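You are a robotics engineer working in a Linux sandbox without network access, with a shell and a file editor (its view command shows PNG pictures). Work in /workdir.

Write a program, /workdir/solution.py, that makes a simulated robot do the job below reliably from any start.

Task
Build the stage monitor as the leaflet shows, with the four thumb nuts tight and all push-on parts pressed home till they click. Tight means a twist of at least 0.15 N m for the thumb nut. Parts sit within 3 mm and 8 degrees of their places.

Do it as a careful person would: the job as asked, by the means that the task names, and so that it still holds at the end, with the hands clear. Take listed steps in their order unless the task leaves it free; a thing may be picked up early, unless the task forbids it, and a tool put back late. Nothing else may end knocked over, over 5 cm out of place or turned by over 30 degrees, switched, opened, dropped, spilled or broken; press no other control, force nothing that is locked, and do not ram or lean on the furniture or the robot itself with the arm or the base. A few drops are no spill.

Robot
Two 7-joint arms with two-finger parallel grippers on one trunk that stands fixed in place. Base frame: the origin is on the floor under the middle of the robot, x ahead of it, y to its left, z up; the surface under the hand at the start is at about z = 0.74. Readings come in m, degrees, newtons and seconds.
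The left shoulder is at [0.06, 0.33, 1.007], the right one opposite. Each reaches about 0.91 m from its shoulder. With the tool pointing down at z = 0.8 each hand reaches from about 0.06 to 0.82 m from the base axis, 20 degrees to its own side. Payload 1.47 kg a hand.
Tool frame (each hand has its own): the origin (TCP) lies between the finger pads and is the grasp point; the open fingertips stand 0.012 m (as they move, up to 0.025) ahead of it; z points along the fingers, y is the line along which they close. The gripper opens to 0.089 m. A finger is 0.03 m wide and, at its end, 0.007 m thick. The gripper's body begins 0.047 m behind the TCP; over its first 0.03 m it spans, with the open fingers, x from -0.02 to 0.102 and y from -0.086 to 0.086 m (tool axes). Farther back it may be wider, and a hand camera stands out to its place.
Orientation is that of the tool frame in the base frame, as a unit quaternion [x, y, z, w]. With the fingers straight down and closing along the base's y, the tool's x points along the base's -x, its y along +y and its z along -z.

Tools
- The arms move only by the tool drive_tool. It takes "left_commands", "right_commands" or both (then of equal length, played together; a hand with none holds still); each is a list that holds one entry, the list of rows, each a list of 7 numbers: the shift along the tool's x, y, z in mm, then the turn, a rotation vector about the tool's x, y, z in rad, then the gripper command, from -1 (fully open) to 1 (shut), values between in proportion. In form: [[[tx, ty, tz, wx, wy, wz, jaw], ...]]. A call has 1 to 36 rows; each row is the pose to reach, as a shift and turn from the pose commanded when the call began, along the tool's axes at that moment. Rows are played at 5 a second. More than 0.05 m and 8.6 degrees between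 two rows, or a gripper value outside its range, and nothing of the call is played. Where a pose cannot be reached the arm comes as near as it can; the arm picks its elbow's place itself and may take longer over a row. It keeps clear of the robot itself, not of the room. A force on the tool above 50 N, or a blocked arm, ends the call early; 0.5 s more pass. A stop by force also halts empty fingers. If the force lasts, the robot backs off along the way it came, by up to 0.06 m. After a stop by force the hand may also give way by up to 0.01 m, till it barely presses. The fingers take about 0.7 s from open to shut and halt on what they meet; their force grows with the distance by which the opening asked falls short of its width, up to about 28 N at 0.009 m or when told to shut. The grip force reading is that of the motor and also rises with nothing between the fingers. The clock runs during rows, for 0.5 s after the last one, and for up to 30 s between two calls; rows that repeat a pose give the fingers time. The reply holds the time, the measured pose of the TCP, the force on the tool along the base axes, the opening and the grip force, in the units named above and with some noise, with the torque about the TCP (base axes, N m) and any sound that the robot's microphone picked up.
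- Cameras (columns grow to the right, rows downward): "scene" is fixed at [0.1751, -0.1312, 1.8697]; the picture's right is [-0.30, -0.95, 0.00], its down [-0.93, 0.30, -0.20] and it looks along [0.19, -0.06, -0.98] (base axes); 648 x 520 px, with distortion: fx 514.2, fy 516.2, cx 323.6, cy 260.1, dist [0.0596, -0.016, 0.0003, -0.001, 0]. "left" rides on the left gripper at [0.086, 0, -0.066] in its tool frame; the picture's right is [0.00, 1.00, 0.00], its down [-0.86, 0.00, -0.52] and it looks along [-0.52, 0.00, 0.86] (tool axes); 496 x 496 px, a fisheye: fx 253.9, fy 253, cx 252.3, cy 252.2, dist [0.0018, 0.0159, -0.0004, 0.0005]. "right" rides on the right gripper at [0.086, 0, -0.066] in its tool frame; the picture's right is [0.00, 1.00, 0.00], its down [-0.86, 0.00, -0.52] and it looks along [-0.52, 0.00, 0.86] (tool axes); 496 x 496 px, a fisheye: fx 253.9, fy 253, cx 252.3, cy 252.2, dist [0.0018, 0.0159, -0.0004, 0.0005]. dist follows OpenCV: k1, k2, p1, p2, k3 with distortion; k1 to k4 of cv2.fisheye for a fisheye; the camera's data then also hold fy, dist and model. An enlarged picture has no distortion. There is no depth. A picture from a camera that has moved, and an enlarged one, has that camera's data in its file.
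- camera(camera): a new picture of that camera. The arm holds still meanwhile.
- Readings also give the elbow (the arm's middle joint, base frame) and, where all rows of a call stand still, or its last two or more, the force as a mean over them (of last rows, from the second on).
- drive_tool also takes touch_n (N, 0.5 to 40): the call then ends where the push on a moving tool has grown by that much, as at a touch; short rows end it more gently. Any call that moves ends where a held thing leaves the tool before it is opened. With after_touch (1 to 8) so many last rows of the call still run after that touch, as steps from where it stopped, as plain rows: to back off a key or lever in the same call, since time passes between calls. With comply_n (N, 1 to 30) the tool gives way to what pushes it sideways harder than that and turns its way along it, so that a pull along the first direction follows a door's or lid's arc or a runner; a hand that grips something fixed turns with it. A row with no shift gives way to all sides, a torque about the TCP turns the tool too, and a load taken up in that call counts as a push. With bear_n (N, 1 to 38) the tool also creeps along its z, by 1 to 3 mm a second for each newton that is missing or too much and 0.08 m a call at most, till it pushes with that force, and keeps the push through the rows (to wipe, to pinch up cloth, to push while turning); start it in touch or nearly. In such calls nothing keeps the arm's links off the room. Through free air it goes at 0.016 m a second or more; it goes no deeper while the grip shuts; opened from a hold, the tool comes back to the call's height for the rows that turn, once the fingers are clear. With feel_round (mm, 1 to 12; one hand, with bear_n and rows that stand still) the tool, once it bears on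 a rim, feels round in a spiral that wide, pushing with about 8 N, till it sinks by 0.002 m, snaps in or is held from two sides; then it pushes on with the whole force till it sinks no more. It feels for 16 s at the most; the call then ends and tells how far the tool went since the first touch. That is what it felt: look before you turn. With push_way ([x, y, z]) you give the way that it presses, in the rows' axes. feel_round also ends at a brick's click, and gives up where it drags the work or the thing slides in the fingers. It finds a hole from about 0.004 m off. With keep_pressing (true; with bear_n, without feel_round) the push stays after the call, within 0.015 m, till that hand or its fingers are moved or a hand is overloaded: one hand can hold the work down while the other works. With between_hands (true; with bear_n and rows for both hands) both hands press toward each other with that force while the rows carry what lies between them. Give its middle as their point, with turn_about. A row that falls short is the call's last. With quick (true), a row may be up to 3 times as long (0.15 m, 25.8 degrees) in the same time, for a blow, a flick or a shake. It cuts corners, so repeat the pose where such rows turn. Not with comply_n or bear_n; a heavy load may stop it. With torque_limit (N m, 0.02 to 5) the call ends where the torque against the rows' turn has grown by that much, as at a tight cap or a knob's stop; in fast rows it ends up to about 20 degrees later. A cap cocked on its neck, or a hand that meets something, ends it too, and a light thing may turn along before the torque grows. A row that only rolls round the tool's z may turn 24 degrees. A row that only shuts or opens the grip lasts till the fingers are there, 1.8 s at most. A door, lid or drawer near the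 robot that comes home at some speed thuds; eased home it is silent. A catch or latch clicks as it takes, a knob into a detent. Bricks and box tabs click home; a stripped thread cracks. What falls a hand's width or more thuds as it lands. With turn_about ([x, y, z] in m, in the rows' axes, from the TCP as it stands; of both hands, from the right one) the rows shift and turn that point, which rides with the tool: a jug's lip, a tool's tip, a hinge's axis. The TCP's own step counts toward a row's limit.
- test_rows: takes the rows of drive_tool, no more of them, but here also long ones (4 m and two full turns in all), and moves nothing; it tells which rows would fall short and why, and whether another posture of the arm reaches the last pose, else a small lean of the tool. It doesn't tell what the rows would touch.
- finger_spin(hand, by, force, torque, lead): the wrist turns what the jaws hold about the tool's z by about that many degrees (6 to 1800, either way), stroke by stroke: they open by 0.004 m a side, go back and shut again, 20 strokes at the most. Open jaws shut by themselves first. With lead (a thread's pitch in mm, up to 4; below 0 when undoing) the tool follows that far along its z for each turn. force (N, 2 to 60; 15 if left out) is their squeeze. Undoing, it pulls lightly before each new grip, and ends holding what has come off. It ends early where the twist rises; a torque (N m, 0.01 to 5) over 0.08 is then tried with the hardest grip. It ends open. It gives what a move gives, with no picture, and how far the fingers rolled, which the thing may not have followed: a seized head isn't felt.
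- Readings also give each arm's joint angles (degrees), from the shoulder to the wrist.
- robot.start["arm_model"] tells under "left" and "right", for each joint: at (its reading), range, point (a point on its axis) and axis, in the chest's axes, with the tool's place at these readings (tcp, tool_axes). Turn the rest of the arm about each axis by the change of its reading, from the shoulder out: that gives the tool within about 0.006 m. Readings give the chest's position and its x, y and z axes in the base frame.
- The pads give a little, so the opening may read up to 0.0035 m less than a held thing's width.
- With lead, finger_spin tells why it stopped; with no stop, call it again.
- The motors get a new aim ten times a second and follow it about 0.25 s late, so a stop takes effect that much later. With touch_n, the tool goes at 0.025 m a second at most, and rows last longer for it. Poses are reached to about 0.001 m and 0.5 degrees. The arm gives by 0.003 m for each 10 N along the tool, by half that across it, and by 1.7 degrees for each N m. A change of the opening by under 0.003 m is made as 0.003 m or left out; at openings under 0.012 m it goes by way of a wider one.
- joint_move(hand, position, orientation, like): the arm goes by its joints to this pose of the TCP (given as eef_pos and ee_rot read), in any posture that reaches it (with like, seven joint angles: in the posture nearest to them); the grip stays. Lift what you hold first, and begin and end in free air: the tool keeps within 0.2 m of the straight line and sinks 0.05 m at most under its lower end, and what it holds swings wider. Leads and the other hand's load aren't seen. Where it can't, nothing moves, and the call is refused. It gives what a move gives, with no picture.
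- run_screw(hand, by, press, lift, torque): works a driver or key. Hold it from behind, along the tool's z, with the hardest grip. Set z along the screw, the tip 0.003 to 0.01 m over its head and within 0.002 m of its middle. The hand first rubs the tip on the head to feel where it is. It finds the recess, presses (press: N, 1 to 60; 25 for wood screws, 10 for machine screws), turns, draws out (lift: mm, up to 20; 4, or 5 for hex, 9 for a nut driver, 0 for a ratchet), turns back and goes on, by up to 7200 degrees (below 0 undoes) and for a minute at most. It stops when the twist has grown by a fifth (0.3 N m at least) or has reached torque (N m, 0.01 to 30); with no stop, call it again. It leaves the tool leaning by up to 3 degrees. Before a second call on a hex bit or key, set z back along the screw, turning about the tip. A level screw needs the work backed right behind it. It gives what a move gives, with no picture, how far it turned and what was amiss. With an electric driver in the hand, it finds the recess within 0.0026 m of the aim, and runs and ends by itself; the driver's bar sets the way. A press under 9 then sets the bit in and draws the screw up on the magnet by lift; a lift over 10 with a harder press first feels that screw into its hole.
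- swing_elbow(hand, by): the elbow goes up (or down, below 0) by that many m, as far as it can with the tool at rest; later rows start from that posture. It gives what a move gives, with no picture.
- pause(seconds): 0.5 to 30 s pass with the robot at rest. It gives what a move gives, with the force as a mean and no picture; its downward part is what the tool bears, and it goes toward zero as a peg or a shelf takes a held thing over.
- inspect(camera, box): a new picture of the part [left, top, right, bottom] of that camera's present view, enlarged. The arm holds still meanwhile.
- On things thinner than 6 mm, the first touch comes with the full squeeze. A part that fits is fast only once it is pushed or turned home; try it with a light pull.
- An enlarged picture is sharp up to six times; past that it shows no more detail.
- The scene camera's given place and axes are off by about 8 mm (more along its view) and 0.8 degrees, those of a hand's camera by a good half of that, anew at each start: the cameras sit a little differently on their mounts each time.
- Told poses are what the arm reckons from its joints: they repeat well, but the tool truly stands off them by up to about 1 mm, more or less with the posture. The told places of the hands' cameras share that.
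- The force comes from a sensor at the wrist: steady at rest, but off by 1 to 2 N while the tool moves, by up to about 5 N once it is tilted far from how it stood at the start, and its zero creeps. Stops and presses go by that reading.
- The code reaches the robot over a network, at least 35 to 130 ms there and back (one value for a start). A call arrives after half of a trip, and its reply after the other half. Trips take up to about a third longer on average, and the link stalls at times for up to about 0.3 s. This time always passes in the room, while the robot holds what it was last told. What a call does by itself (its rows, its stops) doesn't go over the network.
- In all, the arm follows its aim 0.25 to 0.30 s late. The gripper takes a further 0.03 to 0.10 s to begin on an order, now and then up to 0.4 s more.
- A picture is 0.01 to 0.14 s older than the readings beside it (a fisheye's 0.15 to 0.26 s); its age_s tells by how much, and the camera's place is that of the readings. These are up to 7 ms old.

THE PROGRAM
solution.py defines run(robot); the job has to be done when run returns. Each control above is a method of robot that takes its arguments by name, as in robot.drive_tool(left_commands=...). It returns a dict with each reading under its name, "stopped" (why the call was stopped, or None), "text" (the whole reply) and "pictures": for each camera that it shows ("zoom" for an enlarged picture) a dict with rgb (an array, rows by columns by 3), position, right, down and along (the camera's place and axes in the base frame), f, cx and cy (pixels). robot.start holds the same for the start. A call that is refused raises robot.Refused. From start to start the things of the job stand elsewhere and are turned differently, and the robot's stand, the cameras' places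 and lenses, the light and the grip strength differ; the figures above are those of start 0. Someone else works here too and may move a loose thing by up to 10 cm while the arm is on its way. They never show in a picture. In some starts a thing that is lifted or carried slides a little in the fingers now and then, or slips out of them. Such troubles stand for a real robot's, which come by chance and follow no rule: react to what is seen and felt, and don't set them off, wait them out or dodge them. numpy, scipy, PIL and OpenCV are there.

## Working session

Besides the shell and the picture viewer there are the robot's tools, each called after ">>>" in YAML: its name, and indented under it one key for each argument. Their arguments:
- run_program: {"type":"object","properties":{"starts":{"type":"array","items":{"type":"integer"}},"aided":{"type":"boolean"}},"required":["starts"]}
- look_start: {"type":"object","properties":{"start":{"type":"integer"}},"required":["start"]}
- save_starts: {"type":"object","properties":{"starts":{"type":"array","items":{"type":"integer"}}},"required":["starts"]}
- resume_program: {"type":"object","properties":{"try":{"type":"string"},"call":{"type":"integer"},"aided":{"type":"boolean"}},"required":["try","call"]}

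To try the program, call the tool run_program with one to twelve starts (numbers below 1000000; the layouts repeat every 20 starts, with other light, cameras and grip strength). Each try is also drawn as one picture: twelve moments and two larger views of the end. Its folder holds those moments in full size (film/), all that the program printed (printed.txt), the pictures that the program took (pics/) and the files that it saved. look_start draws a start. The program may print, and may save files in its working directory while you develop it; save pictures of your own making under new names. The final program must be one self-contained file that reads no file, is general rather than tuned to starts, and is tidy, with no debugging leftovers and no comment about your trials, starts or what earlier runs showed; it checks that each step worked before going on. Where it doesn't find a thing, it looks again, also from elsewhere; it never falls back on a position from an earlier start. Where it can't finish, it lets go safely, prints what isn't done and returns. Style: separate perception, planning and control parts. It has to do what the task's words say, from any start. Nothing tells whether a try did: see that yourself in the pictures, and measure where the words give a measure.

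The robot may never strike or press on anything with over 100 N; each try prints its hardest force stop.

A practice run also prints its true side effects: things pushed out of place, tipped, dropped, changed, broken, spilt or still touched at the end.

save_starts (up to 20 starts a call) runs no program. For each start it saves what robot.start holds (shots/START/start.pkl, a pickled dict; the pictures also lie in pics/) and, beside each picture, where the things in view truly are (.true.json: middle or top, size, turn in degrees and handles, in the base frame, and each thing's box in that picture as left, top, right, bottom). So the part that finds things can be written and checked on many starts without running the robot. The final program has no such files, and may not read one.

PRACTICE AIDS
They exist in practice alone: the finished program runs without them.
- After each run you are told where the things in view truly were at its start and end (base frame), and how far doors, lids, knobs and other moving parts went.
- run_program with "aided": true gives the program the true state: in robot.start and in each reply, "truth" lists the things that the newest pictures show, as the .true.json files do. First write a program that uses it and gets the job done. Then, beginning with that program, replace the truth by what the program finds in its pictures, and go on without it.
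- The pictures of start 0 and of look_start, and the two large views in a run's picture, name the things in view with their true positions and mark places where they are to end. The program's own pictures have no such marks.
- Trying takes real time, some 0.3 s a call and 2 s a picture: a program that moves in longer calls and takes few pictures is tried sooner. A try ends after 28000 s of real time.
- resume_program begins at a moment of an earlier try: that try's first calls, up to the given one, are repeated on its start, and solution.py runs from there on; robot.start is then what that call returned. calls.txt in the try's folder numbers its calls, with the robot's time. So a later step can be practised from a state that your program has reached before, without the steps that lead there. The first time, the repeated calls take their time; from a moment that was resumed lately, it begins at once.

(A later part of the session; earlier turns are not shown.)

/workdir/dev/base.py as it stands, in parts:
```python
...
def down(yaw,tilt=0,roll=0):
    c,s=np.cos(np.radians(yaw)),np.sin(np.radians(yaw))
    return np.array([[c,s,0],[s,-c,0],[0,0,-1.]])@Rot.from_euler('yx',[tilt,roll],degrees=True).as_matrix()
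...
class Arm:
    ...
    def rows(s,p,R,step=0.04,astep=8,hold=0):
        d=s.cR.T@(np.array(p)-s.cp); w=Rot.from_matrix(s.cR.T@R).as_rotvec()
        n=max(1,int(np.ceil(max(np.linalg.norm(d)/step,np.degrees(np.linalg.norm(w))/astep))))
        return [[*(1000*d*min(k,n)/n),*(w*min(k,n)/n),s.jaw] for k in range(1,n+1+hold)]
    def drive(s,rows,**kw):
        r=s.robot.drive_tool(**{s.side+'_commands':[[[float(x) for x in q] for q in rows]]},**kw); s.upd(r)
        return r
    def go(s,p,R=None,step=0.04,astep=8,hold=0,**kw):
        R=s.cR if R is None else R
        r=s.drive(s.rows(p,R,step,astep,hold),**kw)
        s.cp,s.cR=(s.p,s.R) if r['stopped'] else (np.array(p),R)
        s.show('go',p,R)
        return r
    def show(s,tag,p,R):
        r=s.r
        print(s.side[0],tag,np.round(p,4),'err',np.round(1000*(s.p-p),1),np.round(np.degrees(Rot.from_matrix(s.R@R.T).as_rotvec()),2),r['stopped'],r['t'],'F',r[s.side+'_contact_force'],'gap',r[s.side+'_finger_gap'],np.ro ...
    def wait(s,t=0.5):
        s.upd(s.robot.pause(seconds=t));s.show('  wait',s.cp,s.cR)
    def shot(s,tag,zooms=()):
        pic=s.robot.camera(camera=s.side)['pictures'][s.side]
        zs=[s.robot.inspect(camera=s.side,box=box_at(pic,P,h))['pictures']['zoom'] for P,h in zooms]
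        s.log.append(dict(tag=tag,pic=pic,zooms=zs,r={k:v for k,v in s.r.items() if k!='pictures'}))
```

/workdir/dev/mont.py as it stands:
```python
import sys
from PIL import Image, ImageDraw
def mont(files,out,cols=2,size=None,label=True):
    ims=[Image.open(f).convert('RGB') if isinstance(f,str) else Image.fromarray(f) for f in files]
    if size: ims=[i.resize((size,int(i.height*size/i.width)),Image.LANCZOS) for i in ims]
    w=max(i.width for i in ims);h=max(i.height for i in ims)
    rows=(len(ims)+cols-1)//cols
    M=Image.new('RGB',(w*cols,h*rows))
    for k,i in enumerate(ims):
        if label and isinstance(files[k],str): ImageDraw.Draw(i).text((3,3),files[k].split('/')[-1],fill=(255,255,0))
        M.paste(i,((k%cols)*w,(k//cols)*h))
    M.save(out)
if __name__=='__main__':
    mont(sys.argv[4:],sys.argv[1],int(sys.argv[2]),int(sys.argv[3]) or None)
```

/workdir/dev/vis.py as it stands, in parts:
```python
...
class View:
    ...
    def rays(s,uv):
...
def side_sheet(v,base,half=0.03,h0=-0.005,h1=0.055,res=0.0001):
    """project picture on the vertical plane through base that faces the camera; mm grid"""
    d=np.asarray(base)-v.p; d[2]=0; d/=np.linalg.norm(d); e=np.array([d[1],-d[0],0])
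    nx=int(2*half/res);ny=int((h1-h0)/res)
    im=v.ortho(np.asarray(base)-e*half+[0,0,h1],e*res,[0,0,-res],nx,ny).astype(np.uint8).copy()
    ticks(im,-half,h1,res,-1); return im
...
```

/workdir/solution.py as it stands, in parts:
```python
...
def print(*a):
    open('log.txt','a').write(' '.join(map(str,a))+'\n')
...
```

View /tmp/a.png

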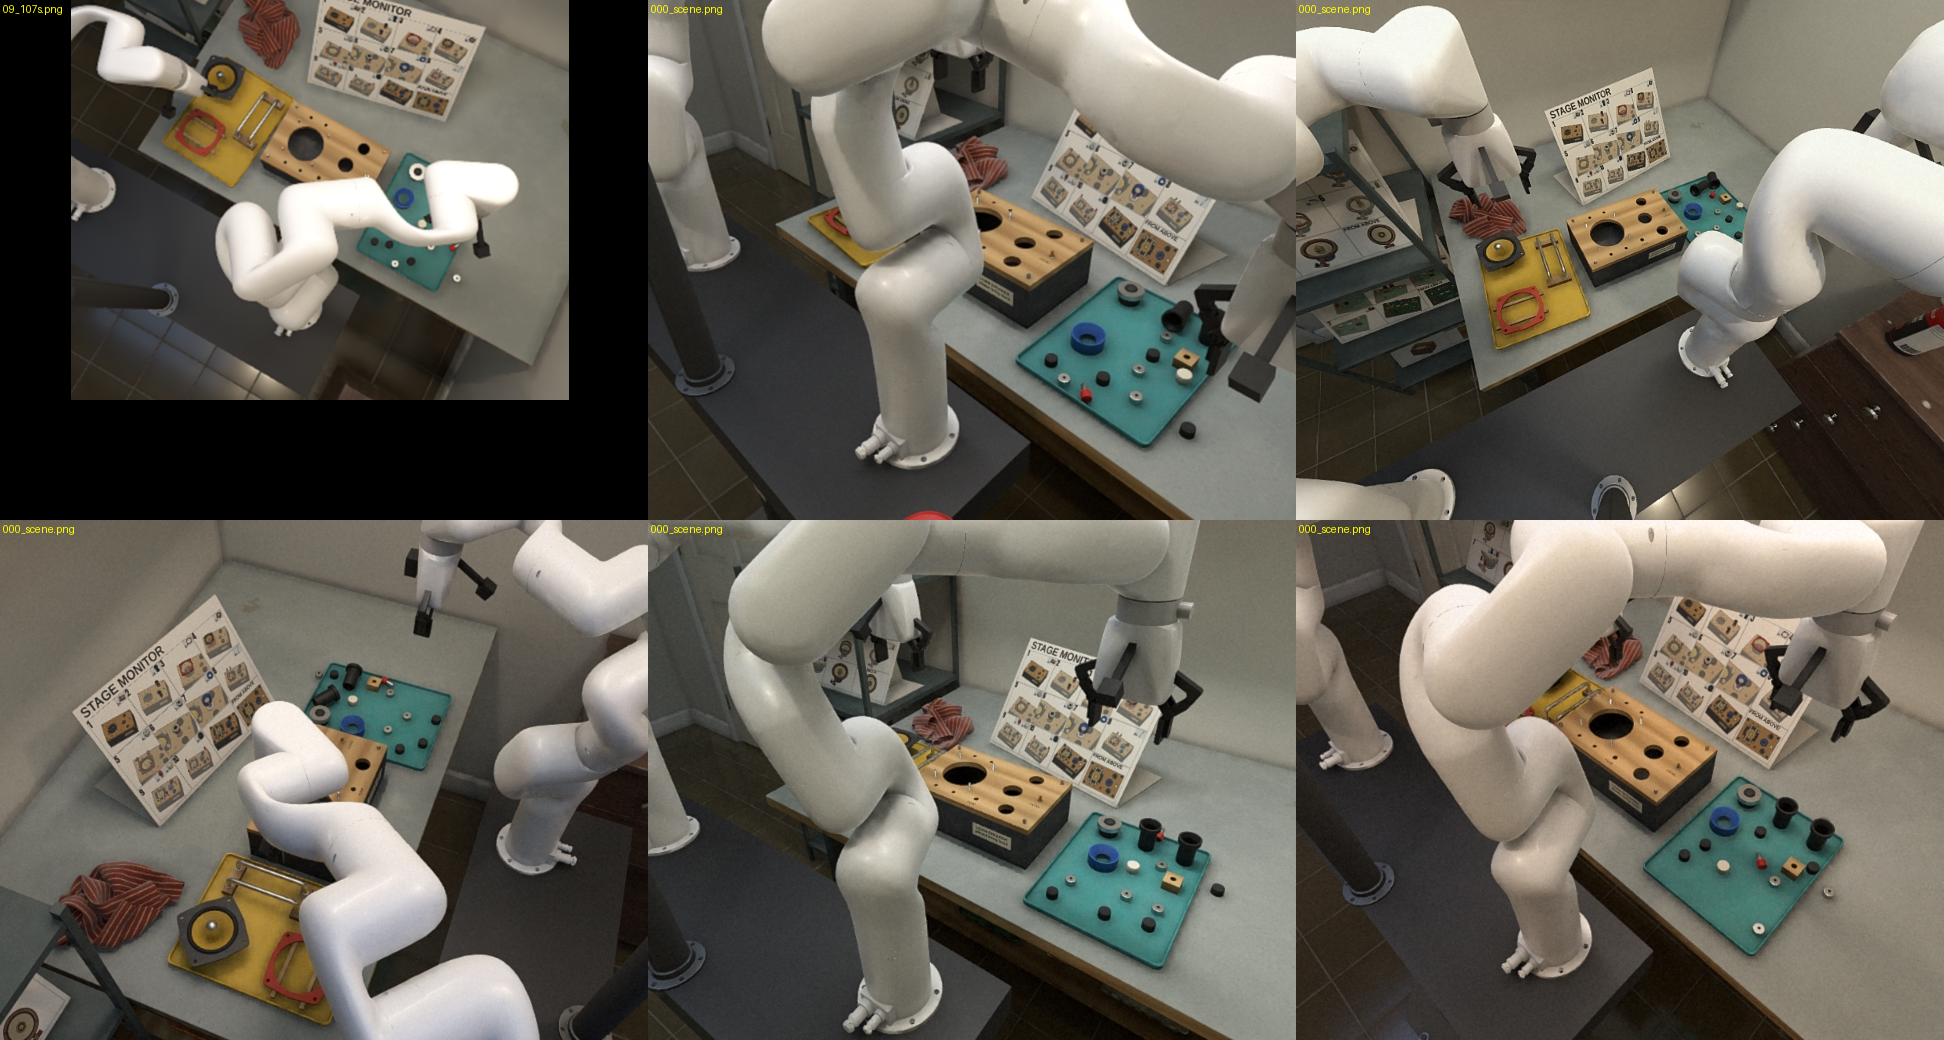

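```bash
cd /workdir; sed -E 's/ err .*gap [0-9.]+//' runs/006_start12/log.txt | cut -c1-100 | awk 'NR>0' | pr -2 -t -w 170 | head -30; python3 - <<'EOF'
import pickle,sys,numpy as np
sys.path.insert(0,'dev')
from mont import mont
from vis import *
A,L=pickle.load(open('runs/006_start12/log.pkl','rb'))
m=np.r_[np.array([3.86,1.0,-3.9])*1e-3,np.radians([-.11,-.22,.13])]
def tri(obs):
    M=np.zeros((3,3));b=np.zeros(3)
    for i,uv in obs:
        v=View(A[i]['zooms'][0],m);d=v.rays(np.array(uv)*2976/2352%496);Q=np.eye(3)-np.outer(d,d);M+=Q;b+=Q@v.p
    return np.linalg.solve(M,b)
c=np.array([0.4408,-0.2049,0.84])
pts={'stud':[(0,(166,195)),(1,(557,236))],'pin':[(2,(948,196)),(3,(1342,214))],'shaft':[(4,(1740,215)),(5,(2134,234))],
'tw':[(6,(179,585)),(7,(575,612))],'port':[(8,(963,584)),(9,(1357,671))],'horn':[(10,(1746,583)),(11,(2142,611))],'nut':[(12,(169,971)),(13,(562,1004))],'bump':[(14,(954,975)),(15,(1350,997))],'knob':[(16,(1800,1005)),(17,(2197,1032))],'block':[(18,(216,1329)),(19,(606,1377))]}
ims=[]
for k,o in pts.items():
    P=tri(o);print(k,np.round((P-c)*1e3,1),np.round(P,4))
    z0=.84 if P[2]>.83 else .745
    v=View(A[o[1][0]]['zooms'][0],m)
    big=k in('tw','port','horn','block')
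    ims.append(side_sheet(v,[P[0],P[1],z0],.04 if big else .02,-.01 if big else -.005,.07 if big else .035,.0002 if big else .0001))
mont(ims,'/tmp/a.png',5)
EOF
```

```text
l go [0.4  0.25 1.05] [	 16  -25   -2  128   -1	  78 -120]			     r go [ 0.4433 -0.6067  0.8509] [-62  24  43 115 -47  71 140]
r go [ 0.3948 -0.1488  0.9189] [-56 -18	 94 125	 -8  73 128]			     r go [ 0.3856 -0.6644  0.8503] [-105   17	 56  126    0	46   85]
r go [ 0.3948 -0.2159  0.925 ] [-20 -24	 27 147	 35  59	 76]			     r go [ 0.3856 -0.6644  0.8903] [-108   11	 58  124    6	52   81]
r go [ 0.3608 -0.2998  0.9139] [-32 -34	 54 149	 -3  62 106]			     r go [ 0.4	 -0.55	1.05] [-100  -28   54  117   23	  81   82]
r go [ 0.3608 -0.3669  0.92  ] [-26 -26	  6 150	 23  65	 58]			     l go [0.45 0.05 1.05] [ 25	  0  11 103   0	 77 -99]
r go [ 0.4408 -0.2918  0.9169] [-38 -10	 57 134 -24  64 122]			     l go [ 0.4408 -0.1649  0.98  ] [ 40  32  18  72 -10  77 -77]
r go [ 0.4408 -0.3589  0.923 ] [-33 -11	 18 136	 25  62	 62]			     l go [ 0.4408 -0.1649  0.98  ] [50 32  4 72 -2 77	9]
r go [ 0.5653 -0.4167  0.8619] [-15  33	 19  92 -31  83 149]			     l go [ 0.4408 -0.1649  0.98  ] [ 60  32 -12  72   6  77  94]
r go [ 0.5076 -0.4744  0.8613] [-48   6	 26 131	 16  39 100]			     l go [ 0.4408 -0.1649  0.98  ] [ 78  37 -40  71  23  80 175]
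r go [ 0.5076 -0.4744  0.9013] [-48   2	 25 129	 17  46 101]			     l go [0.4 0.1 1. ] [ 84 -18 -45 124 -14  69 136]
r go [ 0.5653 -0.5717  0.8729] [-28  36	 18  86 -36  81 136]			     l go [0.4 0.1 1. ] [101 -26 -57 124 -23  72  53]
r go [ 0.5076 -0.6294  0.8723] [-64  20	 28 111	  6  49	 93]			     l go [0.4 0.1 1. ] [125 -53 -65 121 -47  89 -62]
r go [ 0.5076 -0.6294  0.9123] [-67  17	 31 109	  6  55	 94]			     l go [0.3871 0.154	 0.8739] [ 131	-76  -84  115  -46  101 -111]
r go [ 0.4833 -0.4167  0.8559] [-32  21	 34 114 -32  77 154]			     l go [0.2663 0.154	 0.875 ] [108 -74 -54 168 -71  84 -80]
r go [ 0.4256 -0.4744  0.8553] [-50  -7	 23 146	 26  39	 89]			     l go [0.2663 0.154	 0.955 ] [110 -75 -40 159 -57  93 -84]
r go [ 0.4256 -0.4744  0.8953] [-50 -12	 22 143	 25  47	 90]			     l go [0.5491 0.172	 0.9089] [ 136	-71  -82   99  -52  105 -120]
r go [ 0.3993 -0.5427  0.8499] [-50   9	 32 130 -36  64 140]			     l go [0.4283 0.172	 0.91  ] [ 110	-71  -67  145  -80   83 -101]
r go [ 0.3416 -0.6004  0.8493] [-64  -3	 14 142	 21  44	 70]			     l go [0.4283 0.172	 0.99  ] [ 111	-69  -56  137  -69   90 -104]
r go [ 0.3416 -0.6004  0.8893] [-64  -8	 13 139	 20  52	 72]			     l go [0.5001 0.026	 0.8899] [ 168	-73  -95   69  -45  108 -119]
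r go [ 0.3383 -0.5137  0.8519] [-68  -7	 51 144 -26  58 134]			     l go [0.3793 0.026	 0.891 ] [138 -55 -77 136 -76  76 -81]
r go [ 0.2806 -0.5714  0.8513] [-62 -15	  8 153	 22  46	 64]			     l go [0.3793 0.026	 0.971 ] [137 -55 -66 130 -68  84 -86]
r go [ 0.2806 -0.5714  0.8913] [-63 -20	  7 150	 20  54	 66]			     l go [0.4301 0.052	 0.8839] [ 153	-72  -91   94  -43  100 -111]
r go [ 0.4463 -0.5037  0.8519] [-53  18	 44 121 -39  72 148]			     l go [0.3093 0.052	 0.885 ] [131 -56 -68 148 -73  76 -74]
r go [ 0.3886 -0.5614  0.8513] [-74  -3	 34 141	 23  43	 77]			     l go [0.3093 0.052	 0.965 ] [130 -57 -55 141 -63  86 -80]
r go [ 0.3886 -0.5614  0.8913] [-74  -9	 32 139	 24  50	 77]			     l go [0.45 0.1  1.	 ] [126 -44 -74 113 -42	 84 -27]
r go [ 0.4933 -0.5717  0.8539] [-50  29	 38 105 -45  77 143]			     l go [0.45 0.1  1.	 ] [115 -23 -75 115 -23	 73  49]
r go [ 0.4356 -0.6294  0.8533] [-96  17	 54 125	  0  44	 92]			     l go [0.45 0.1  1.	 ] [ 97 -10 -63 116 -10	 69 128]
r go [ 0.4356 -0.6294  0.8933] [-98  12	 56 123	  6  50	 89]			     l go [0.46	  0.1185 0.9185] [101 -10 -75 129  -2  50 118]
stud [-45.3  17.   16.7] [ 0.3955 -0.1879  0.8567]
pin [ -79.2 -133.9    8.4] [ 0.3616 -0.3388  0.8484]
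shaft [  -0.  -123.7   12.3] [ 0.4408 -0.3286  0.8523]
tw [  96.7 -240.5  -68.5] [ 0.5375 -0.4454  0.7715]
port [  96.8 -395.6  -38.8] [ 0.5376 -0.6005  0.8012]
horn [  14.6 -240.7  -74.8] [ 0.4554 -0.4456  0.7652]
nut [ -69.1 -366.6  -82.8] [ 0.3717 -0.5715  0.7572]
bump [-130.2 -337.5  -82.2] [ 0.3106 -0.5424  0.7578]
knob [ -25.4 -317.6  -79. ] [ 0.4154 -0.5225  0.761 ]
block [  14.9 -395.7  -75.9] [ 0.4557 -0.6006  0.7641]
```

View /tmp/a.png

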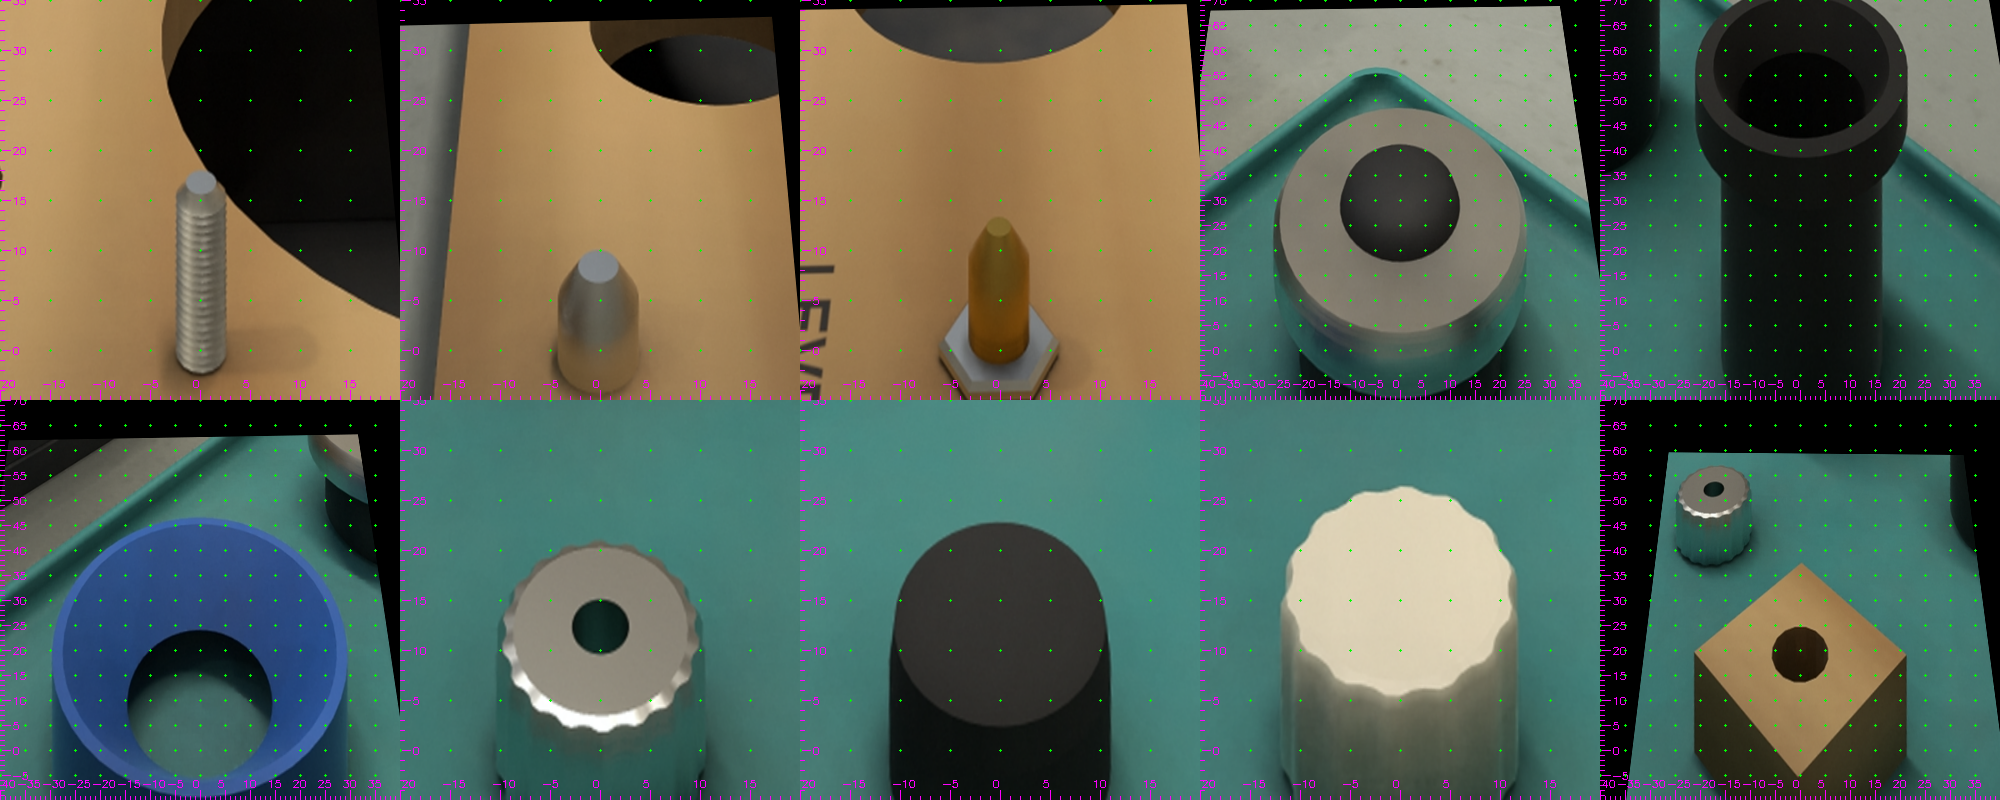

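```bash
cd /workdir; cat >> dev/base.py <<'EOF'
def print(*a):
    open('log.txt','a').write(' '.join(map(str,a))+'\n')
class Kin:
    def __init__(s,m):
        s.at=np.array(m['at']);s.pt=np.array(m['point'])+[0,0,1.007];s.ax=np.array(m['axis']);s.ax/=np.linalg.norm(s.ax,axis=1)[:,None]
        s.tcp=np.array(m['tcp'])+[0,0,1.007];s.R=Rot.from_matrix(np.array(m['tool_axes']).T).as_matrix();s.rng=np.array(m['range'])
    def fk(s,q):
        Rs=Rot.from_rotvec(s.ax*np.radians(q-s.at)[:,None]).as_matrix()
        R=np.eye(3);t=np.zeros(3);P=[];A=[]
        for i in range(7):
            P.append(R@s.pt[i]+t);A.append(R@s.ax[i]);t=t+R@(s.pt[i]-Rs[i]@s.pt[i]);R=R@Rs[i]
        return R@s.tcp+t,R@s.R,np.array(P),np.array(A)
    def ik(s,p,R,q):
        q=np.array(q,float);fr=[0,1,3,4,5,6]
        for _ in range(60):
            a,B,P,A=s.fk(q);e=np.r_[p-a,.3*Rot.from_matrix(R@B.T).as_rotvec()]
            if np.linalg.norm(e)<1e-5: break
            J=np.r_[np.cross(A,a-P).T,.3*A.T][:,fr]
            d=np.degrees(J.T@np.linalg.solve(J@J.T+1e-4*np.eye(6),e));q[fr]+=d*min(1,25/abs(d).max())
        else: return None
        return (q+180)%360-180
def tip(gap): return 0.012+np.sqrt(.055**2-(.035465-(.0889-gap)/2)**2)-.042039
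class Hand(Arm):
    def __init__(s,robot,side):
        Arm.__init__(s,robot,side);s.kin=Kin(robot.start['arm_model'][side]);s.seen=set(robot.start)
    def upd(s,r):
        Arm.upd(s,r)
        ex=[l for l in r['text'].split('\n') if not l.startswith(('left_','right_','chest','t:')) and 'joints allow' not in l]
        if ex: print('   >>',ex)
    def posture(s,p,R,j3=0):
        sg=1 if s.side=='right' else -1
        sh=s.kin.pt[0];w=p-R[:,2]*.2;az=np.degrees(np.arctan2(w[1]-sh[1],w[0]-sh[0]));h=np.degrees(np.arctan2(R[1,0],R[0,0]))
        return s.kin.ik(np.array(p),R,[sg*az-j3,0,j3,110,0,70,(sg*(az-h)+180)%360-180])
    def jm(s,p,R,j3=0):
        q=s.posture(np.array(p),R,j3);print('   like',q.round())
        r=s.robot.joint_move(hand=s.side,position=list(map(float,p)),orientation=list(map(float,Rot.from_matrix(R).as_quat())),like=list(map(float,q)))
        s.upd(r);s.cp,s.cR=np.array(p),R;s.show('jm',p,R)
    def gap(s,g):
        s.jaw=float(np.clip(1-2*g/.0889,-1,1));s.drive([[0,0,0,0,0,0,s.jaw]]*2);print('   gap',g,s.r[s.side+'_finger_gap'],s.r[s.side+'_finger_force'],s.r['t'])
    def dz(s,d,**k): return s.go(s.cp+[0,0,d],**k)
    def z(s,z,**k): return s.go([s.cp[0],s.cp[1],z],**k)
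    def pick(s,xy,ztip,w,yaw,margin=.012):
        s.gap(w+margin);s.jm([*xy,.96],down(yaw));s.z(ztip+tip(w)+.03);s.z(ztip+tip(w),step=.01,touch_n=5);s.gap(0);s.z(.96,step=.03)
    def held(s,tag,h=.03): s.shot(tag,[(s.p+s.R[:,2]*.02,h)])
    def press(s,z,steps=(4,15,25,35)):
        for f in steps:
            s.z(z,step=.002,touch_n=f if f==steps[0] else 10)
EOF
cat dev/base.py > solution.py; cat >> solution.py <<'EOF'
def run(robot):
    L=Hand(robot,'left');A=Hand(robot,'right')
    try: job(robot,L,A)
    finally: pickle.dump((A.log,L.log),open('log.pkl','wb'))
def job(robot,L,A):
    c=np.array([0.4408,-0.2049]);C=lambda x,y:c+np.array([x,y])*1e-3
    L.jm([0.35,0.2,1.02],down(-180))
    def put(A,tag,xy,zseat,yaw,w,ztip_bottom,h=.03,steps=(4,15,25,35)):
        A.jm([*xy,.96],down(yaw));z=zseat+ztip_bottom+tip(w)
        A.z(z+(.06 if tag=='port' else .035),hold=2);A.held(tag,h);print('== seat z',tag,z);A.press(z-.02,steps);A.wait();A.held(tag+'in',h)
    def leave(A,tag,w,h=.04):
        A.gap(w+.012);P=A.p+[0,0,-.02];A.dz(.06,hold=2);A.shot(tag+'done',[(P,h)]);A.z(.96)
    for src,dst in (([.5376,-.6005],C(62,-82)),([.5376,-.5255],C(-62,-82))):
        A.pick(src,.793,.042,-90);put(A,'port',dst,.84-.047,-90,.042,.048);leave(A,'port',.042)
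    A.jm([.4,-.55,1.0],down(-90))
    a=np.radians(-4);e=np.array([np.cos(a),np.sin(a)])
    L.pick(np.array([.347,.154])+.0525*e*-1,.751,.009,-94,.02)
    put(L,'gasket',C(-52.5,62),.84,-90,.009,.000,.08,(4,10));leave(L,'gasket',.012,.09)
    L.pick([.509,.172],.797,.018,-173);put(L,'woofer',C(0,62),.845,-180,.018,.012,.08,(4,10));leave(L,'woofer',.018,.09)
    L.jm([0.35,0.2,1.02],down(-180))
    A.pick([.3717,-.5715],.747,.02,-90);put(A,'nut',C(-45,17),.849,-90,.02,.002,steps=(3,))
    for k in range(3):
        r=robot.finger_spin(hand='right',by=1800,force=15,torque=.22,lead=.8);A.upd(r);A.cp,A.cR=A.p,A.R;A.show('spin',A.p,A.R)
    A.jaw=1-2*.032/.0889;leave(A,'nut',.02)
    A.pick([.5375,-.4454],.7635,.05,-180);put(A,'tweeter',C(0,-60),.84-.017,-90,.05,.0185,.04);leave(A,'tweeter',.05)
    A.pick([.4554,-.4456],.755,.058,-180);put(A,'horn',C(0,-60),.84,-90,.058,.01,.05);leave(A,'horn',.058)
    A.pick([.4154,-.5225],.750,.023,-90);put(A,'knob',C(0,-124),.842,-90,.023,.005);leave(A,'knob',.023)
    A.pick([.3106,-.5424],.748,.022,-90);put(A,'bumper',C(-79,-134),.84,-90,.022,.003);leave(A,'bumper',.022)
    A.jm([.4,-.55,1.0],down(-90))
    L.pick([.458,.005],.781,.011,-184);put(L,'bar',C(0,39),.84,-180,.011,.024,.08);leave(L,'bar',.011,.09)
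EOF
```

```text
(no output)
```

>>> run_program:
  starts: [12]

```text
start 12: the program crashed; ended at 17 s after 12 calls; force stops 0; side effects: sm port1 is still touched; picture: runs/007_start12/film.png
truly, at the start (base frame, m): woofer gasket middle [0.347, 0.154, 0.755], turned -94.0 degrees; yellow-cone woofer middle [0.509, 0.172, 0.782], turned -173.0 degrees; dome tweeter middle [0.537, -0.445, 0.763], turned -90.0 degrees; port tube middle [0.537, -0.525, 0.774], turned -90.0 degrees; port tube middle [0.537, -0.6, 0.774], turned -90.0 degrees; thumb nut middle [0.329, -0.67, 0.746], turned -136.0 degrees; thumb nut middle [0.475, -0.545, 0.751], turned -83.0 degrees; thumb nut middle [0.282, -0.506, 0.751], turned 14.0 degrees; thumb nut middle [0.371, -0.571, 0.751], turned -38.0 degrees; tweeter horn middle [0.455, -0.445, 0.757], turned -90.0 degrees; guard bar middle [0.461, 0.047, 0.771], turned -94.0 degrees; guard bar middle [0.458, 0.005, 0.771], turned -94.0 degrees; rubber bumper middle [0.31, -0.43, 0.753], turned -90.0 degrees; rubber bumper middle [0.322, -0.469, 0.753], turned 135.0 degrees; rubber bumper middle [0.31, -0.542, 0.753], turned -90.0 degrees; rubber bumper middle [0.386, -0.485, 0.753], turned -179.0 degrees
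truly, at the end (base frame, m): woofer gasket middle [0.347, 0.154, 0.755], turned -94.0 degrees; yellow-cone woofer middle [0.509, 0.172, 0.782], turned -173.0 degrees; dome tweeter middle [0.537, -0.445, 0.763], turned -90.0 degrees; port tube middle [0.537, -0.525, 0.774], turned -90.0 degrees; port tube middle [0.503, -0.286, 0.883], turned -90.0 degrees; thumb nut middle [0.329, -0.67, 0.746], turned -136.0 degrees; thumb nut middle [0.475, -0.545, 0.751], turned -83.0 degrees; thumb nut middle [0.282, -0.506, 0.751], turned 14.0 degrees; thumb nut middle [0.371, -0.571, 0.751], turned -38.0 degrees; tweeter horn middle [0.455, -0.445, 0.757], turned -90.0 degrees; guard bar middle [0.461, 0.047, 0.771], turned -94.0 degrees; guard bar middle [0.458, 0.005, 0.771], turned -94.0 degrees; rubber bumper middle [0.31, -0.43, 0.753], turned -90.0 degrees; rubber bumper middle [0.322, -0.469, 0.753], turned 135.0 degrees; rubber bumper middle [0.31, -0.542, 0.753], turned -90.0 degrees; rubber bumper middle [0.386, -0.485, 0.753], turned -179.0 degrees
Traceback (most recent call last):
  File "solution.py", line 88, in run
    try: job(robot,L,A)
         ~~~^^^^^^^^^^^
  File "solution.py", line 99, in job
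    A.pick(src,.793,.042,-90);put(A,'port',dst,.84-.047,-90,.042,.048);leave(A,'port',.042)
                              ~~~^^^^^^^^^^^^^^^^^^^^^^^^^^^^^^^^^^^^^
  File "solution.py", line 95, in put
    A.z(z+(.06 if tag=='port' else .035),hold=2);A.held(tag,h);print('== seat z',tag,z);A.press(z-.02,steps);A.wait();A.held(tag+'in',h)
                                                                                        ~~~~~~~^^^^^^^^^^^^^
  File "solution.py", line 85, in press
    s.z(z,step=.002,touch_n=f if f==steps[0] else 10)
    ~~~^^^^^^^^^^^^^^^^^^^^^^^^^^^^^^^^^^^^^^^^^^^^^^
  File "solution.py", line 79, in z
    def z(s,z,**k): return s.go([s.cp[0],s.cp[1],z],**k)
                           ~~~~^^^^^^^^^^^^^^^^^^^^^^^^^
  File "solution.py", line 26, in go
    r=s.drive(s.rows(p,R,step,astep,hold),**kw)
  File "solution.py", line 22, in drive
    r=s.robot.drive_tool(**{s.side+'_commands':[[[float(x) for x in q] for q in rows]]},**kw); s.upd(r)
Refused: the rows must be a list of 1 to 36 entries
```

```bash
cd /workdir; sed -E 's/stopped in row [0-9]+ \([a-z]+ hand\): the force on the tool changed.*got/TOUCH/; s/ \[[^]]*\] None/ None/; s/ +/ /g' runs/007_start12/log.txt | grep -v ">> .'stopped in row.*changed" | cut -c1-260 | head -120
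```

```text
 like [ 24. -32. 0. 137. 0. 74. -156.]
l jm [0.35 0.2 1.02] err [ 0.1 -0.6 0.2] None 2.5 F [0.2, 0.0, 0.1] gap 0.0889 [ 26 -32 -1 137 -1 74 -155]
 gap 0.054000000000000006 0.0538 0.1 3.9
 like [-30. 15. 0. 99. 0. 66. 60.]
r jm [ 0.5376 -0.6005 0.96 ] err [-0.1 0.4 -0.6] None 6.4 F [0.3, -0.3, -0.3] gap 0.0538 [-30 16 1 99 0 66 61]
r go [ 0.5376 -0.6005 0.8466] err [ 0.2 -0.5 0.4] None 7.7 F [0.7, -0.5, 0.1] gap 0.0538 [-30 23 0 107 0 50 60]
r go [ 0.5376 -0.6005 0.8166] err [-0.2 -0.3 -0. ] None 9.5 F [0.3, -0.1, 0.0] gap 0.0538 [-30 26 0 109 0 46 60]
 gap 0 0.0421 28.3 10.7
r go [ 0.5376 -0.6005 0.96 ] err [-0.8 0.3 -0.1] None 12.3 F [0.2, 0.1, -0.4] gap 0.0421 [-29 15 -1 99 0 66 60]
 like [ 6. -4. 0. 123. 0. 61. 96.]
r jm [ 0.5028 -0.2869 0.96 ] err [ 0.1 -0.9 -0.3] None 14.6 F [0.0, 0.0, -0.6] gap 0.0421 [ 5 -4 0 123 0 61 95]
r go [ 0.5028 -0.2869 0.9246] err [0.6 0.1 0.3] None 16.6 F [0.3, -0.3, -0.4] gap 0.0421 [ 5 -2 0 126 0 56 96]
== seat z port 0.8646325918806215
```

```bash
cd /workdir; sed -i 's/n=max(1,int(np.ceil(max(np.linalg.norm(d)\/step,np.degrees(np.linalg.norm(w))\/astep))))/n=min(36-hold,max(1,int(np.ceil(max(np.linalg.norm(d)\/step,np.degrees(np.linalg.norm(w))\/astep)))))/' dev/base.py solution.py; sed -i "s/s.z(z,step=.002,touch_n=f if f==steps\[0\] else 10)/s.z(z if f==steps[0] else s.cp[2]-.02,step=.002 if f==steps[0] else .001,touch_n=f if f==steps[0] else 10)/" dev/base.py solution.py
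cat > dev/showlog.sh <<'EOF'
sed -E 's/stopped in row [0-9]+ \([a-z]+ hand\): the force on the tool changed.*got/TOUCH/; s/err (\[[^]]*\]) \[[^]]*\]/\1/; s/ None//; s/ +/ /g; s/(gap [0-9.]+) \[[-0-9 ]*\]$/\1/' $1 | grep -v ">> .'stopped in row[^']*changed[^']*'.$" | grep -v "^ like" | cut -c1-${2:-300}
EOF
```

```text
(no output)
```

>>> run_program:
  starts: [12]

```text
start 12: the program ran to its end; ended at 450 s after 220 calls; force stops 0; side effects: none; picture: runs/008_start12/film.png
truly, at the start (base frame, m): woofer gasket middle [0.347, 0.154, 0.755], turned -94.0 degrees; yellow-cone woofer middle [0.509, 0.172, 0.782], turned -173.0 degrees; dome tweeter middle [0.537, -0.445, 0.763], turned -90.0 degrees; port tube middle [0.537, -0.525, 0.774], turned -90.0 degrees; port tube middle [0.537, -0.6, 0.774], turned -90.0 degrees; thumb nut middle [0.329, -0.67, 0.746], turned -136.0 degrees; thumb nut middle [0.475, -0.545, 0.751], turned -83.0 degrees; thumb nut middle [0.282, -0.506, 0.751], turned 14.0 degrees; thumb nut middle [0.371, -0.571, 0.751], turned -38.0 degrees; tweeter horn middle [0.455, -0.445, 0.757], turned -90.0 degrees; guard bar middle [0.461, 0.047, 0.771], turned -94.0 degrees; guard bar middle [0.458, 0.005, 0.771], turned -94.0 degrees; rubber bumper middle [0.31, -0.43, 0.753], turned -90.0 degrees; rubber bumper middle [0.322, -0.469, 0.753], turned 135.0 degrees; rubber bumper middle [0.31, -0.542, 0.753], turned -90.0 degrees; rubber bumper middle [0.386, -0.485, 0.753], turned -179.0 degrees
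truly, at the end (base frame, m): woofer gasket middle [0.44, -0.143, 0.842], turned -91.0 degrees; yellow-cone woofer middle [0.44, -0.143, 0.836], turned 180.0 degrees; dome tweeter middle [0.44, -0.265, 0.838], turned 0.0 degrees; port tube middle [0.378, -0.286, 0.821], turned -91.0 degrees; port tube middle [0.502, -0.287, 0.821], turned -89.0 degrees; thumb nut middle [0.329, -0.67, 0.746], turned -136.0 degrees; thumb nut middle [0.475, -0.545, 0.751], turned -83.0 degrees; thumb nut middle [0.282, -0.506, 0.751], turned 14.0 degrees; thumb nut middle [0.395, -0.188, 0.854], turned -49.0 degrees; tweeter horn middle [0.44, -0.265, 0.853], turned 0.0 degrees; guard bar middle [0.461, 0.047, 0.771], turned -94.0 degrees; guard bar middle [0.44, -0.166, 0.853], turned -90.0 degrees; rubber bumper middle [0.31, -0.43, 0.753], turned -90.0 degrees; rubber bumper middle [0.322, -0.469, 0.753], turned 135.0 degrees; rubber bumper middle [0.361, -0.339, 0.849], turned -90.0 degrees; rubber bumper middle [0.386, -0.485, 0.753], turned -179.0 degrees
```

```bash
cd /workdir; sh dev/showlog.sh runs/008_start12/log.txt 420 | awk '/== seat/{p=1} / jm /{p=0} p||/>>/||/^ gap 0 /'
```

```text
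 gap 0 0.0421 27.9 10.0
== seat z port 0.8646325918806215
 >> ["TOUCH"]
r go [ 0.5028 -0.2869 0.8446] [ 0.3 -0.2 19.7] TOUCH 22.8 F [-0.1, 0.2, 0.4] gap 0.0421
 >> ["TOUCH"]
r go [ 0.5031 -0.2871 0.8443] [ 0. 0. 20.] TOUCH 24.6 F [0.1, 0.1, 0.2] gap 0.0421
 >> ["TOUCH"]
r go [ 0.5031 -0.2871 0.8443] [ 0.1 0. 20. ] TOUCH 26.3 F [0.5, 0.0, 0.0] gap 0.0421
 >> ["TOUCH"]
r go [ 0.5032 -0.2871 0.8443] [-0.1 0.1 20. ] TOUCH 28.1 F [0.2, -0.2, 0.6] gap 0.0421
r wait [ 0.5031 -0.287 0.8643] [0.1 0. 0. ] 29.2 F [0.2, 0.0, 0.5] gap 0.0421
 gap 0.054000000000000006 0.0534 0.1 30.7
r go [ 0.5031 -0.287 0.9243] [ 0. 0.5 -0.1] 32.1 F [0.0, -0.2, 0.0] gap 0.0534
r go [ 0.5031 -0.287 0.96 ] [-0.2 0.5 0.3] 33.2 F [0.4, -0.2, -0.3] gap 0.0534
 gap 0.054000000000000006 0.0534 0.0 34.2
 gap 0 0.0421 28.2 40.5
== seat z port 0.8646325918806215
 >> ["TOUCH"]
r go [ 0.3788 -0.2869 0.8446] [ 0.4 0.1 20. ] TOUCH 51.7 F [0.2, -0.2, 0.2] gap 0.0421
 >> ["TOUCH"]
r go [ 0.3792 -0.2868 0.8446] [ 0.1 0. 20. ] TOUCH 53.5 F [0.0, -0.4, 0.6] gap 0.0421
 >> ["TOUCH"]
r go [ 0.3793 -0.2868 0.8446] [ 0. 0. 20.] TOUCH 55.2 F [0.0, -0.2, 0.5] gap 0.0421
 >> ["TOUCH"]
r go [ 0.3793 -0.2868 0.8446] [ 0. 0. 20.] TOUCH 56.9 F [0.2, -0.1, -0.1] gap 0.0421
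r wait [ 0.3793 -0.2868 0.8646] [0. 0. 0.] 58.0 F [0.2, -0.3, 0.0] gap 0.0421
 gap 0.054000000000000006 0.0534 0.1 59.5
r go [ 0.3793 -0.2868 0.9246] [-0.7 -0.1 0.2] 60.9 F [0.3, -0.2, 0.0] gap 0.0534
r go [ 0.3793 -0.2868 0.96 ] [-1.2 -0.1 -0.4] 62.0 F [0.2, -0.2, 0.0] gap 0.0534
 gap 0 0.009 27.9 73.1
== seat z gasket 0.864777829304512
 >> ["TOUCH"]
l go [ 0.3883 -0.1429 0.8448] [-0. -0.3 20.5] TOUCH 83.5 F [-0.3, 0.2, 0.6] gap 0.009
 >> ["TOUCH"]
l go [ 0.3883 -0.1432 0.8453] [ 0. -0.2 20. ] TOUCH 85.6 F [-0.2, 0.0, 0.5] gap 0.009
l wait [ 0.3883 -0.1434 0.8653] [0. 0. 0.] 86.7 F [-0.5, 0.0, 0.3] gap 0.009
 gap 0.024 0.0242 0.2 88.2
l go [ 0.3883 -0.1434 0.9253] [0.1 0.7 0.2] 89.6 F [-0.4, 0.1, 0.2] gap 0.0242
l go [ 0.3883 -0.1434 0.96 ] [ 0.3 0.5 -1.1] 91.5 F [-0.4, 0.2, 0.0] gap 0.0242
 gap 0.03 0.03 0.1 93.4
 gap 0 0.0218 27.9 101.0
== seat z woofer 0.8819609979545454
 >> ["TOUCH"]
l go [ 0.4408 -0.1429 0.862 ] [ 0.2 -0.4 13.8] TOUCH 112.6 F [-0.3, -0.3, -3.0] gap 0.0218
 >> ["TOUCH"]
l go [ 0.441 -0.1433 0.8558] [-0.2 -0.2 19.5] TOUCH 114.8 F [-0.4, -0.2, -1.2] gap 0.0218
l wait [ 0.4408 -0.1435 0.8753] [-0.2 0.3 0. ] 116.2 F [-0.3, 0.0, -2.6] gap 0.0218
 gap 0.03 0.0296 0.1 117.6
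l go [ 0.4408 -0.1435 0.9353] [0.2 0.2 0.5] 119.0 F [-0.2, 0.0, 0.2] gap 0.0296
l go [ 0.4408 -0.1435 0.96 ] [ 0. 0.5 -0.5] 120.1 F [-0.2, 0.0, 0.0] gap 0.0296
 gap 0 0.0207 28.2 129.8
== seat z nut 0.8759516335206279
 >> ["TOUCH"]
r go [ 0.3958 -0.1879 0.856 ] [-0.2 -0.2 24.1] TOUCH 139.7 F [0.0, -0.5, 0.3] gap 0.0207
r wait [ 0.3956 -0.1881 0.8801] [0. 0. 0.] 140.8 F [0.2, -0.6, 0.1] gap 0.0207
 >> ['fingers rolled: 1130.0', 'strokes: 7']
r spin [ 0.395 -0.1887 0.8769] [0. 0. 0.] 208.3 F [0.2, -0.8, 0.1] gap 0.032
 >> ['fingers rolled: 1051.0', 'strokes: 8', 'stopped: the twist at the wrist rose to the torque asked for']
r spin [ 0.3951 -0.1886 0.8744] [0. 0. 0.] the twist at the wrist rose to the torque asked for 284.5 F [0.0, -1.1, -0.1] gap 0.0324
 >> ['fingers rolled: 1.0', 'strokes: 2', 'stopped: the twist at the wrist rose to the torque asked for']
r spin [ 0.3952 -0.1883 0.8744] [0. 0. 0.] the twist at the wrist rose to the torque asked for 295.9 F [0.2, -0.7, 0.0] gap 0.0312
 gap 0.032 0.0312 0.0 296.9
r go [ 0.3952 -0.1883 0.9344] [-0.7 0.3 0.1] 298.3 F [0.1, -1.0, -0.4] gap 0.0312
r go [ 0.3952 -0.1883 0.96 ] [-0.7 0.2 0.1] 299.4 F [-0.1, -0.5, -0.1] gap 0.0312
 gap 0.062 0.0624 0.1 300.6
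 gap 0 0.0499 27.8 307.6
== seat z tweeter 0.8640777252401742
 >> ["TOUCH"]
r go [ 0.4408 -0.2649 0.8441] [ 0.2 -0.2 19.4] TOUCH 318.0 F [-0.2, -0.7, -0.3] gap 0.0499
 >> ["TOUCH"]
r go [ 0.441 -0.2651 0.8435] [ 0.1 0. 20. ] TOUCH 319.6 F [-0.4, -0.8, 0.2] gap 0.0499
 >> ["TOUCH"]
r go [ 0.4411 -0.2651 0.8435] [ 0. 0. 20.] TOUCH 321.3 F [-0.5, -0.9, 0.9] gap 0.0499
 >> ["TOUCH"]
r go [ 0.4411 -0.2651 0.8435] [-0.1 0. 20. ] TOUCH 323.1 F [0.1, -0.9, 0.2] gap 0.0499
r wait [ 0.441 -0.2651 0.8635] [0.1 0. 0. ] 324.1 F [-0.4, -0.9, 0.1] gap 0.0499
 gap 0.062 0.062 0.0 325.6
r go [ 0.441 -0.2651 0.9235] [-0.4 -0.1 -0.2] 327.1 F [0.6, -0.2, -0.4] gap 0.062
r go [ 0.441 -0.2651 0.96 ] [-0.8 0. -0.4] 328.1 F [0.1, -0.4, -0.5] gap 0.062
 gap 0.07 0.0698 0.1 329.4
 gap 0 0.0581 27.5 336.6
== seat z horn 0.8711898958987015
 >> ["TOUCH"]
r go [ 0.4408 -0.2649 0.8512] [ 0.1 -0.1 23.2] TOUCH 346.8 F [-0.3, -0.8, -0.2] gap 0.0581
 >> ["TOUCH"]
r go [ 0.4409 -0.265 0.8544] [-0.1 -0.3 18.3] TOUCH 348.9 F [0.0, -0.9, 0.4] gap 0.0581
 >> ["TOUCH"]
r go [ 0.4408 -0.2653 0.8527] [ 0.1 0. 20. ] TOUCH 350.9 F [-0.3, -0.7, 0.6] gap 0.0581
 >> ["TOUCH"]
r go [ 0.4409 -0.2653 0.8527] [ 0. 0. 20.] TOUCH 352.8 F [-0.1, -0.6, 0.8] gap 0.0581
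r wait [ 0.4409 -0.2653 0.8727] [0. 0. 0.] 353.9 F [-0.3, -0.7, 0.5] gap 0.0581
 gap 0.07 0.0698 0.1 355.4
r go [ 0.4409 -0.2653 0.9327] [-0.5 0.5 0.4] 356.8 F [0.5, -0.2, -0.3] gap 0.0698
r go [ 0.4409 -0.2653 0.96 ] [-0.4 0.8 -0.6] 357.9 F [0.5, -0.6, -0.6] gap 0.0698
 gap 0.035 0.0347 0.1 359.3
 gap 0 0.0226 28.1 367.1
== seat z knob 0.8719034678641212
 >> ["TOUCH"]
r go [ 0.4408 -0.3289 0.8519] [-0.1 -0.5 21. ] TOUCH 376.7 F [0.3, -0.1, 0.0] gap 0.0226
 >> ["TOUCH"]
r go [ 0.4407 -0.3294 0.8529] [ 0.1 0. 20. ] TOUCH 378.6 F [0.2, -0.4, 0.6] gap 0.0226
 >> ["TOUCH"]
r go [ 0.4408 -0.3294 0.8529] [ 0. 0. 20.] TOUCH 380.6 F [0.0, -0.5, 0.4] gap 0.0226
 >> ["TOUCH"]
r go [ 0.4408 -0.3294 0.8529] [ 0. 0. 20.] TOUCH 382.4 F [0.1, -0.6, 0.6] gap 0.0226
r wait [ 0.4408 -0.3294 0.8729] [0. 0. 0.] 383.6 F [0.4, -0.3, 0.2] gap 0.0226
 gap 0.035 0.0351 0.0 385.0
r go [ 0.4408 -0.3294 0.9329] [-0.1 0.4 -0.3] 386.4 F [0.3, -0.5, -0.3] gap 0.0351
r go [ 0.4408 -0.3294 0.96 ] [0.2 1. 0.2] 387.5 F [0.3, -0.6, 0.0] gap 0.0351
 gap 0.034 0.0351 0.1 388.5
 gap 0 0.0187 28.2 396.1
== seat z bumper 0.8679240764695718
 >> ["TOUCH"]
r go [ 0.3618 -0.3389 0.8479] [ 0.2 -0.1 25.2] TOUCH 405.4 F [0.0, -0.4, 0.2] gap 0.0207
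 >> ["TOUCH"]
r go [ 0.362 -0.339 0.8531] [-0.2 -0.1 16.2] TOUCH 407.9 F [-0.4, -0.6, 0.4] gap 0.0207
 >> ["TOUCH"]
r go [ 0.3618 -0.3391 0.8493] [ 0. 0.1 20. ] TOUCH 409.7 F [-0.6, -0.7, 0.8] gap 0.0207
 >> ["TOUCH"]
r go [ 0.3618 -0.339 0.8493] [ 0. 0. 20.] TOUCH 411.4 F [-0.3, -0.8, 0.9] gap 0.0207
r wait [ 0.3618 -0.339 0.8693] [0. 0. 0.] 412.6 F [0.0, -0.5, 0.4] gap 0.0207
 gap 0.034 0.0343 0.0 414.0
r go [ 0.3618 -0.339 0.9293] [ 0.5 -0.5 0.2] 415.4 F [0.2, -0.4, -0.2] gap 0.0343
r go [ 0.3618 -0.339 0.96 ] [-0.3 -0.4 0. ] 416.6 F [0.6, -0.4, -0.1] gap 0.0343
 gap 0 0.0094 27.8 426.8
== seat z bar 0.888850477816791
 >> ["TOUCH"]
l go [ 0.4408 -0.1659 0.8689] [-0.4 -0.2 26.2] TOUCH 437.0 F [-0.3, -0.4, 0.1] gap 0.0094
 >> ["TOUCH"]
l go [ 0.4404 -0.1661 0.8751] [-0.4 0. 19.4] TOUCH 439.3 F [-0.1, -0.3, -0.1] gap 0.0094
 >> ["TOUCH"]
l go [ 0.44 -0.1661 0.8745] [ 0.1 0.2 14.8] TOUCH 442.7 F [-1.3, 0.0, 2.6] gap 0.0094
 >> ["TOUCH"]
l go [ 0.4401 -0.1659 0.8693] [ 0. 0.1 20. ] TOUCH 444.9 F [-0.2, -0.7, 0.3] gap 0.0094
l wait [ 0.4401 -0.1658 0.8893] [ 0. -0.1 0. ] 446.0 F [-0.7, -0.3, 2.1] gap 0.0094
 gap 0.023 0.023 0.0 447.6
l go [ 0.4401 -0.1658 0.9493] [ 0.6 -0.4 -0.1] 449.0 F [0.2, -0.7, 0.5] gap 0.0226
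l go [ 0.4401 -0.1658 0.96 ] [ 0.2 -0.3 0. ] 450.1 F [0.3, -0.6, 0.4] gap 0.0226
```

```bash
cd /workdir; grep -ci "click\|sound" runs/008_start12/log.txt; grep -i "click\|sound" runs/008_start12/log.txt | cut -c1-400 | head; grep ">>" runs/008_start12/log.txt | sed -E 's/[0-9]+/N/g' | sort | uniq -c | cut -c1-400; python3 - <<'EOF'
import pickle,sys,numpy as np
sys.path.insert(0,'dev')
from mont import mont
A,L=pickle.load(open('runs/008_start12/log.pkl','rb'))
print([l['tag'] for l in A+L]); print(set(k for l in A+L for k in l['r']))
S=[l for l in A[3:]+L if not l['tag'].endswith('in')]
mont([l['zooms'][0]['rgb'] for l in S],'/tmp/a.png',6,330)
EOF
```

```text
0
      8    >> ["stopped in row N (left hand): the force on the tool changed by as much as was asked; the commanded pose now lies on the row's line, as far along as the tool got"]
     25    >> ["stopped in row N (right hand): the force on the tool changed by as much as was asked; the commanded pose now lies on the row's line, as far along as the tool got"]
      2    >> ['fingers rolled: N.N', 'strokes: N', 'stopped: the twist at the wrist rose to the torque asked for']
      1    >> ['fingers rolled: N.N', 'strokes: N']
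['port', 'portin', 'portdone', 'port', 'portin', 'portdone', 'nut', 'nutin', 'nutdone', 'tweeter', 'tweeterin', 'tweeterdone', 'horn', 'hornin', 'horndone', 'knob', 'knobin', 'knobdone', 'bumper', 'bumperin', 'bumperdone', 'gasket', 'gasketin', 'gasketdone', 'woofer', 'wooferin', 'wooferdone', 'bar', 'barin', 'bardone']
{'right_eef_pos', 'stopped', 'left_contact_force', 'left_eef_pos', 'right_ft_torque', "right joints allow a turn about the tool's z of", 'chest position', 'left_joint angles', 'left_ee_rot', 'right_contact_force', 'right_joint angles', 'left_finger_force', 'right_ee_rot', 'left_elbow', 'left_finger_gap', 't', 'left_ft_torque', 'left_mean force', 'chest axes', 'text', 'right_finger_gap', "left joints allow a turn about the tool's z of", 'right_mean force', 'right_elbow', 'right_finger_force'}
```

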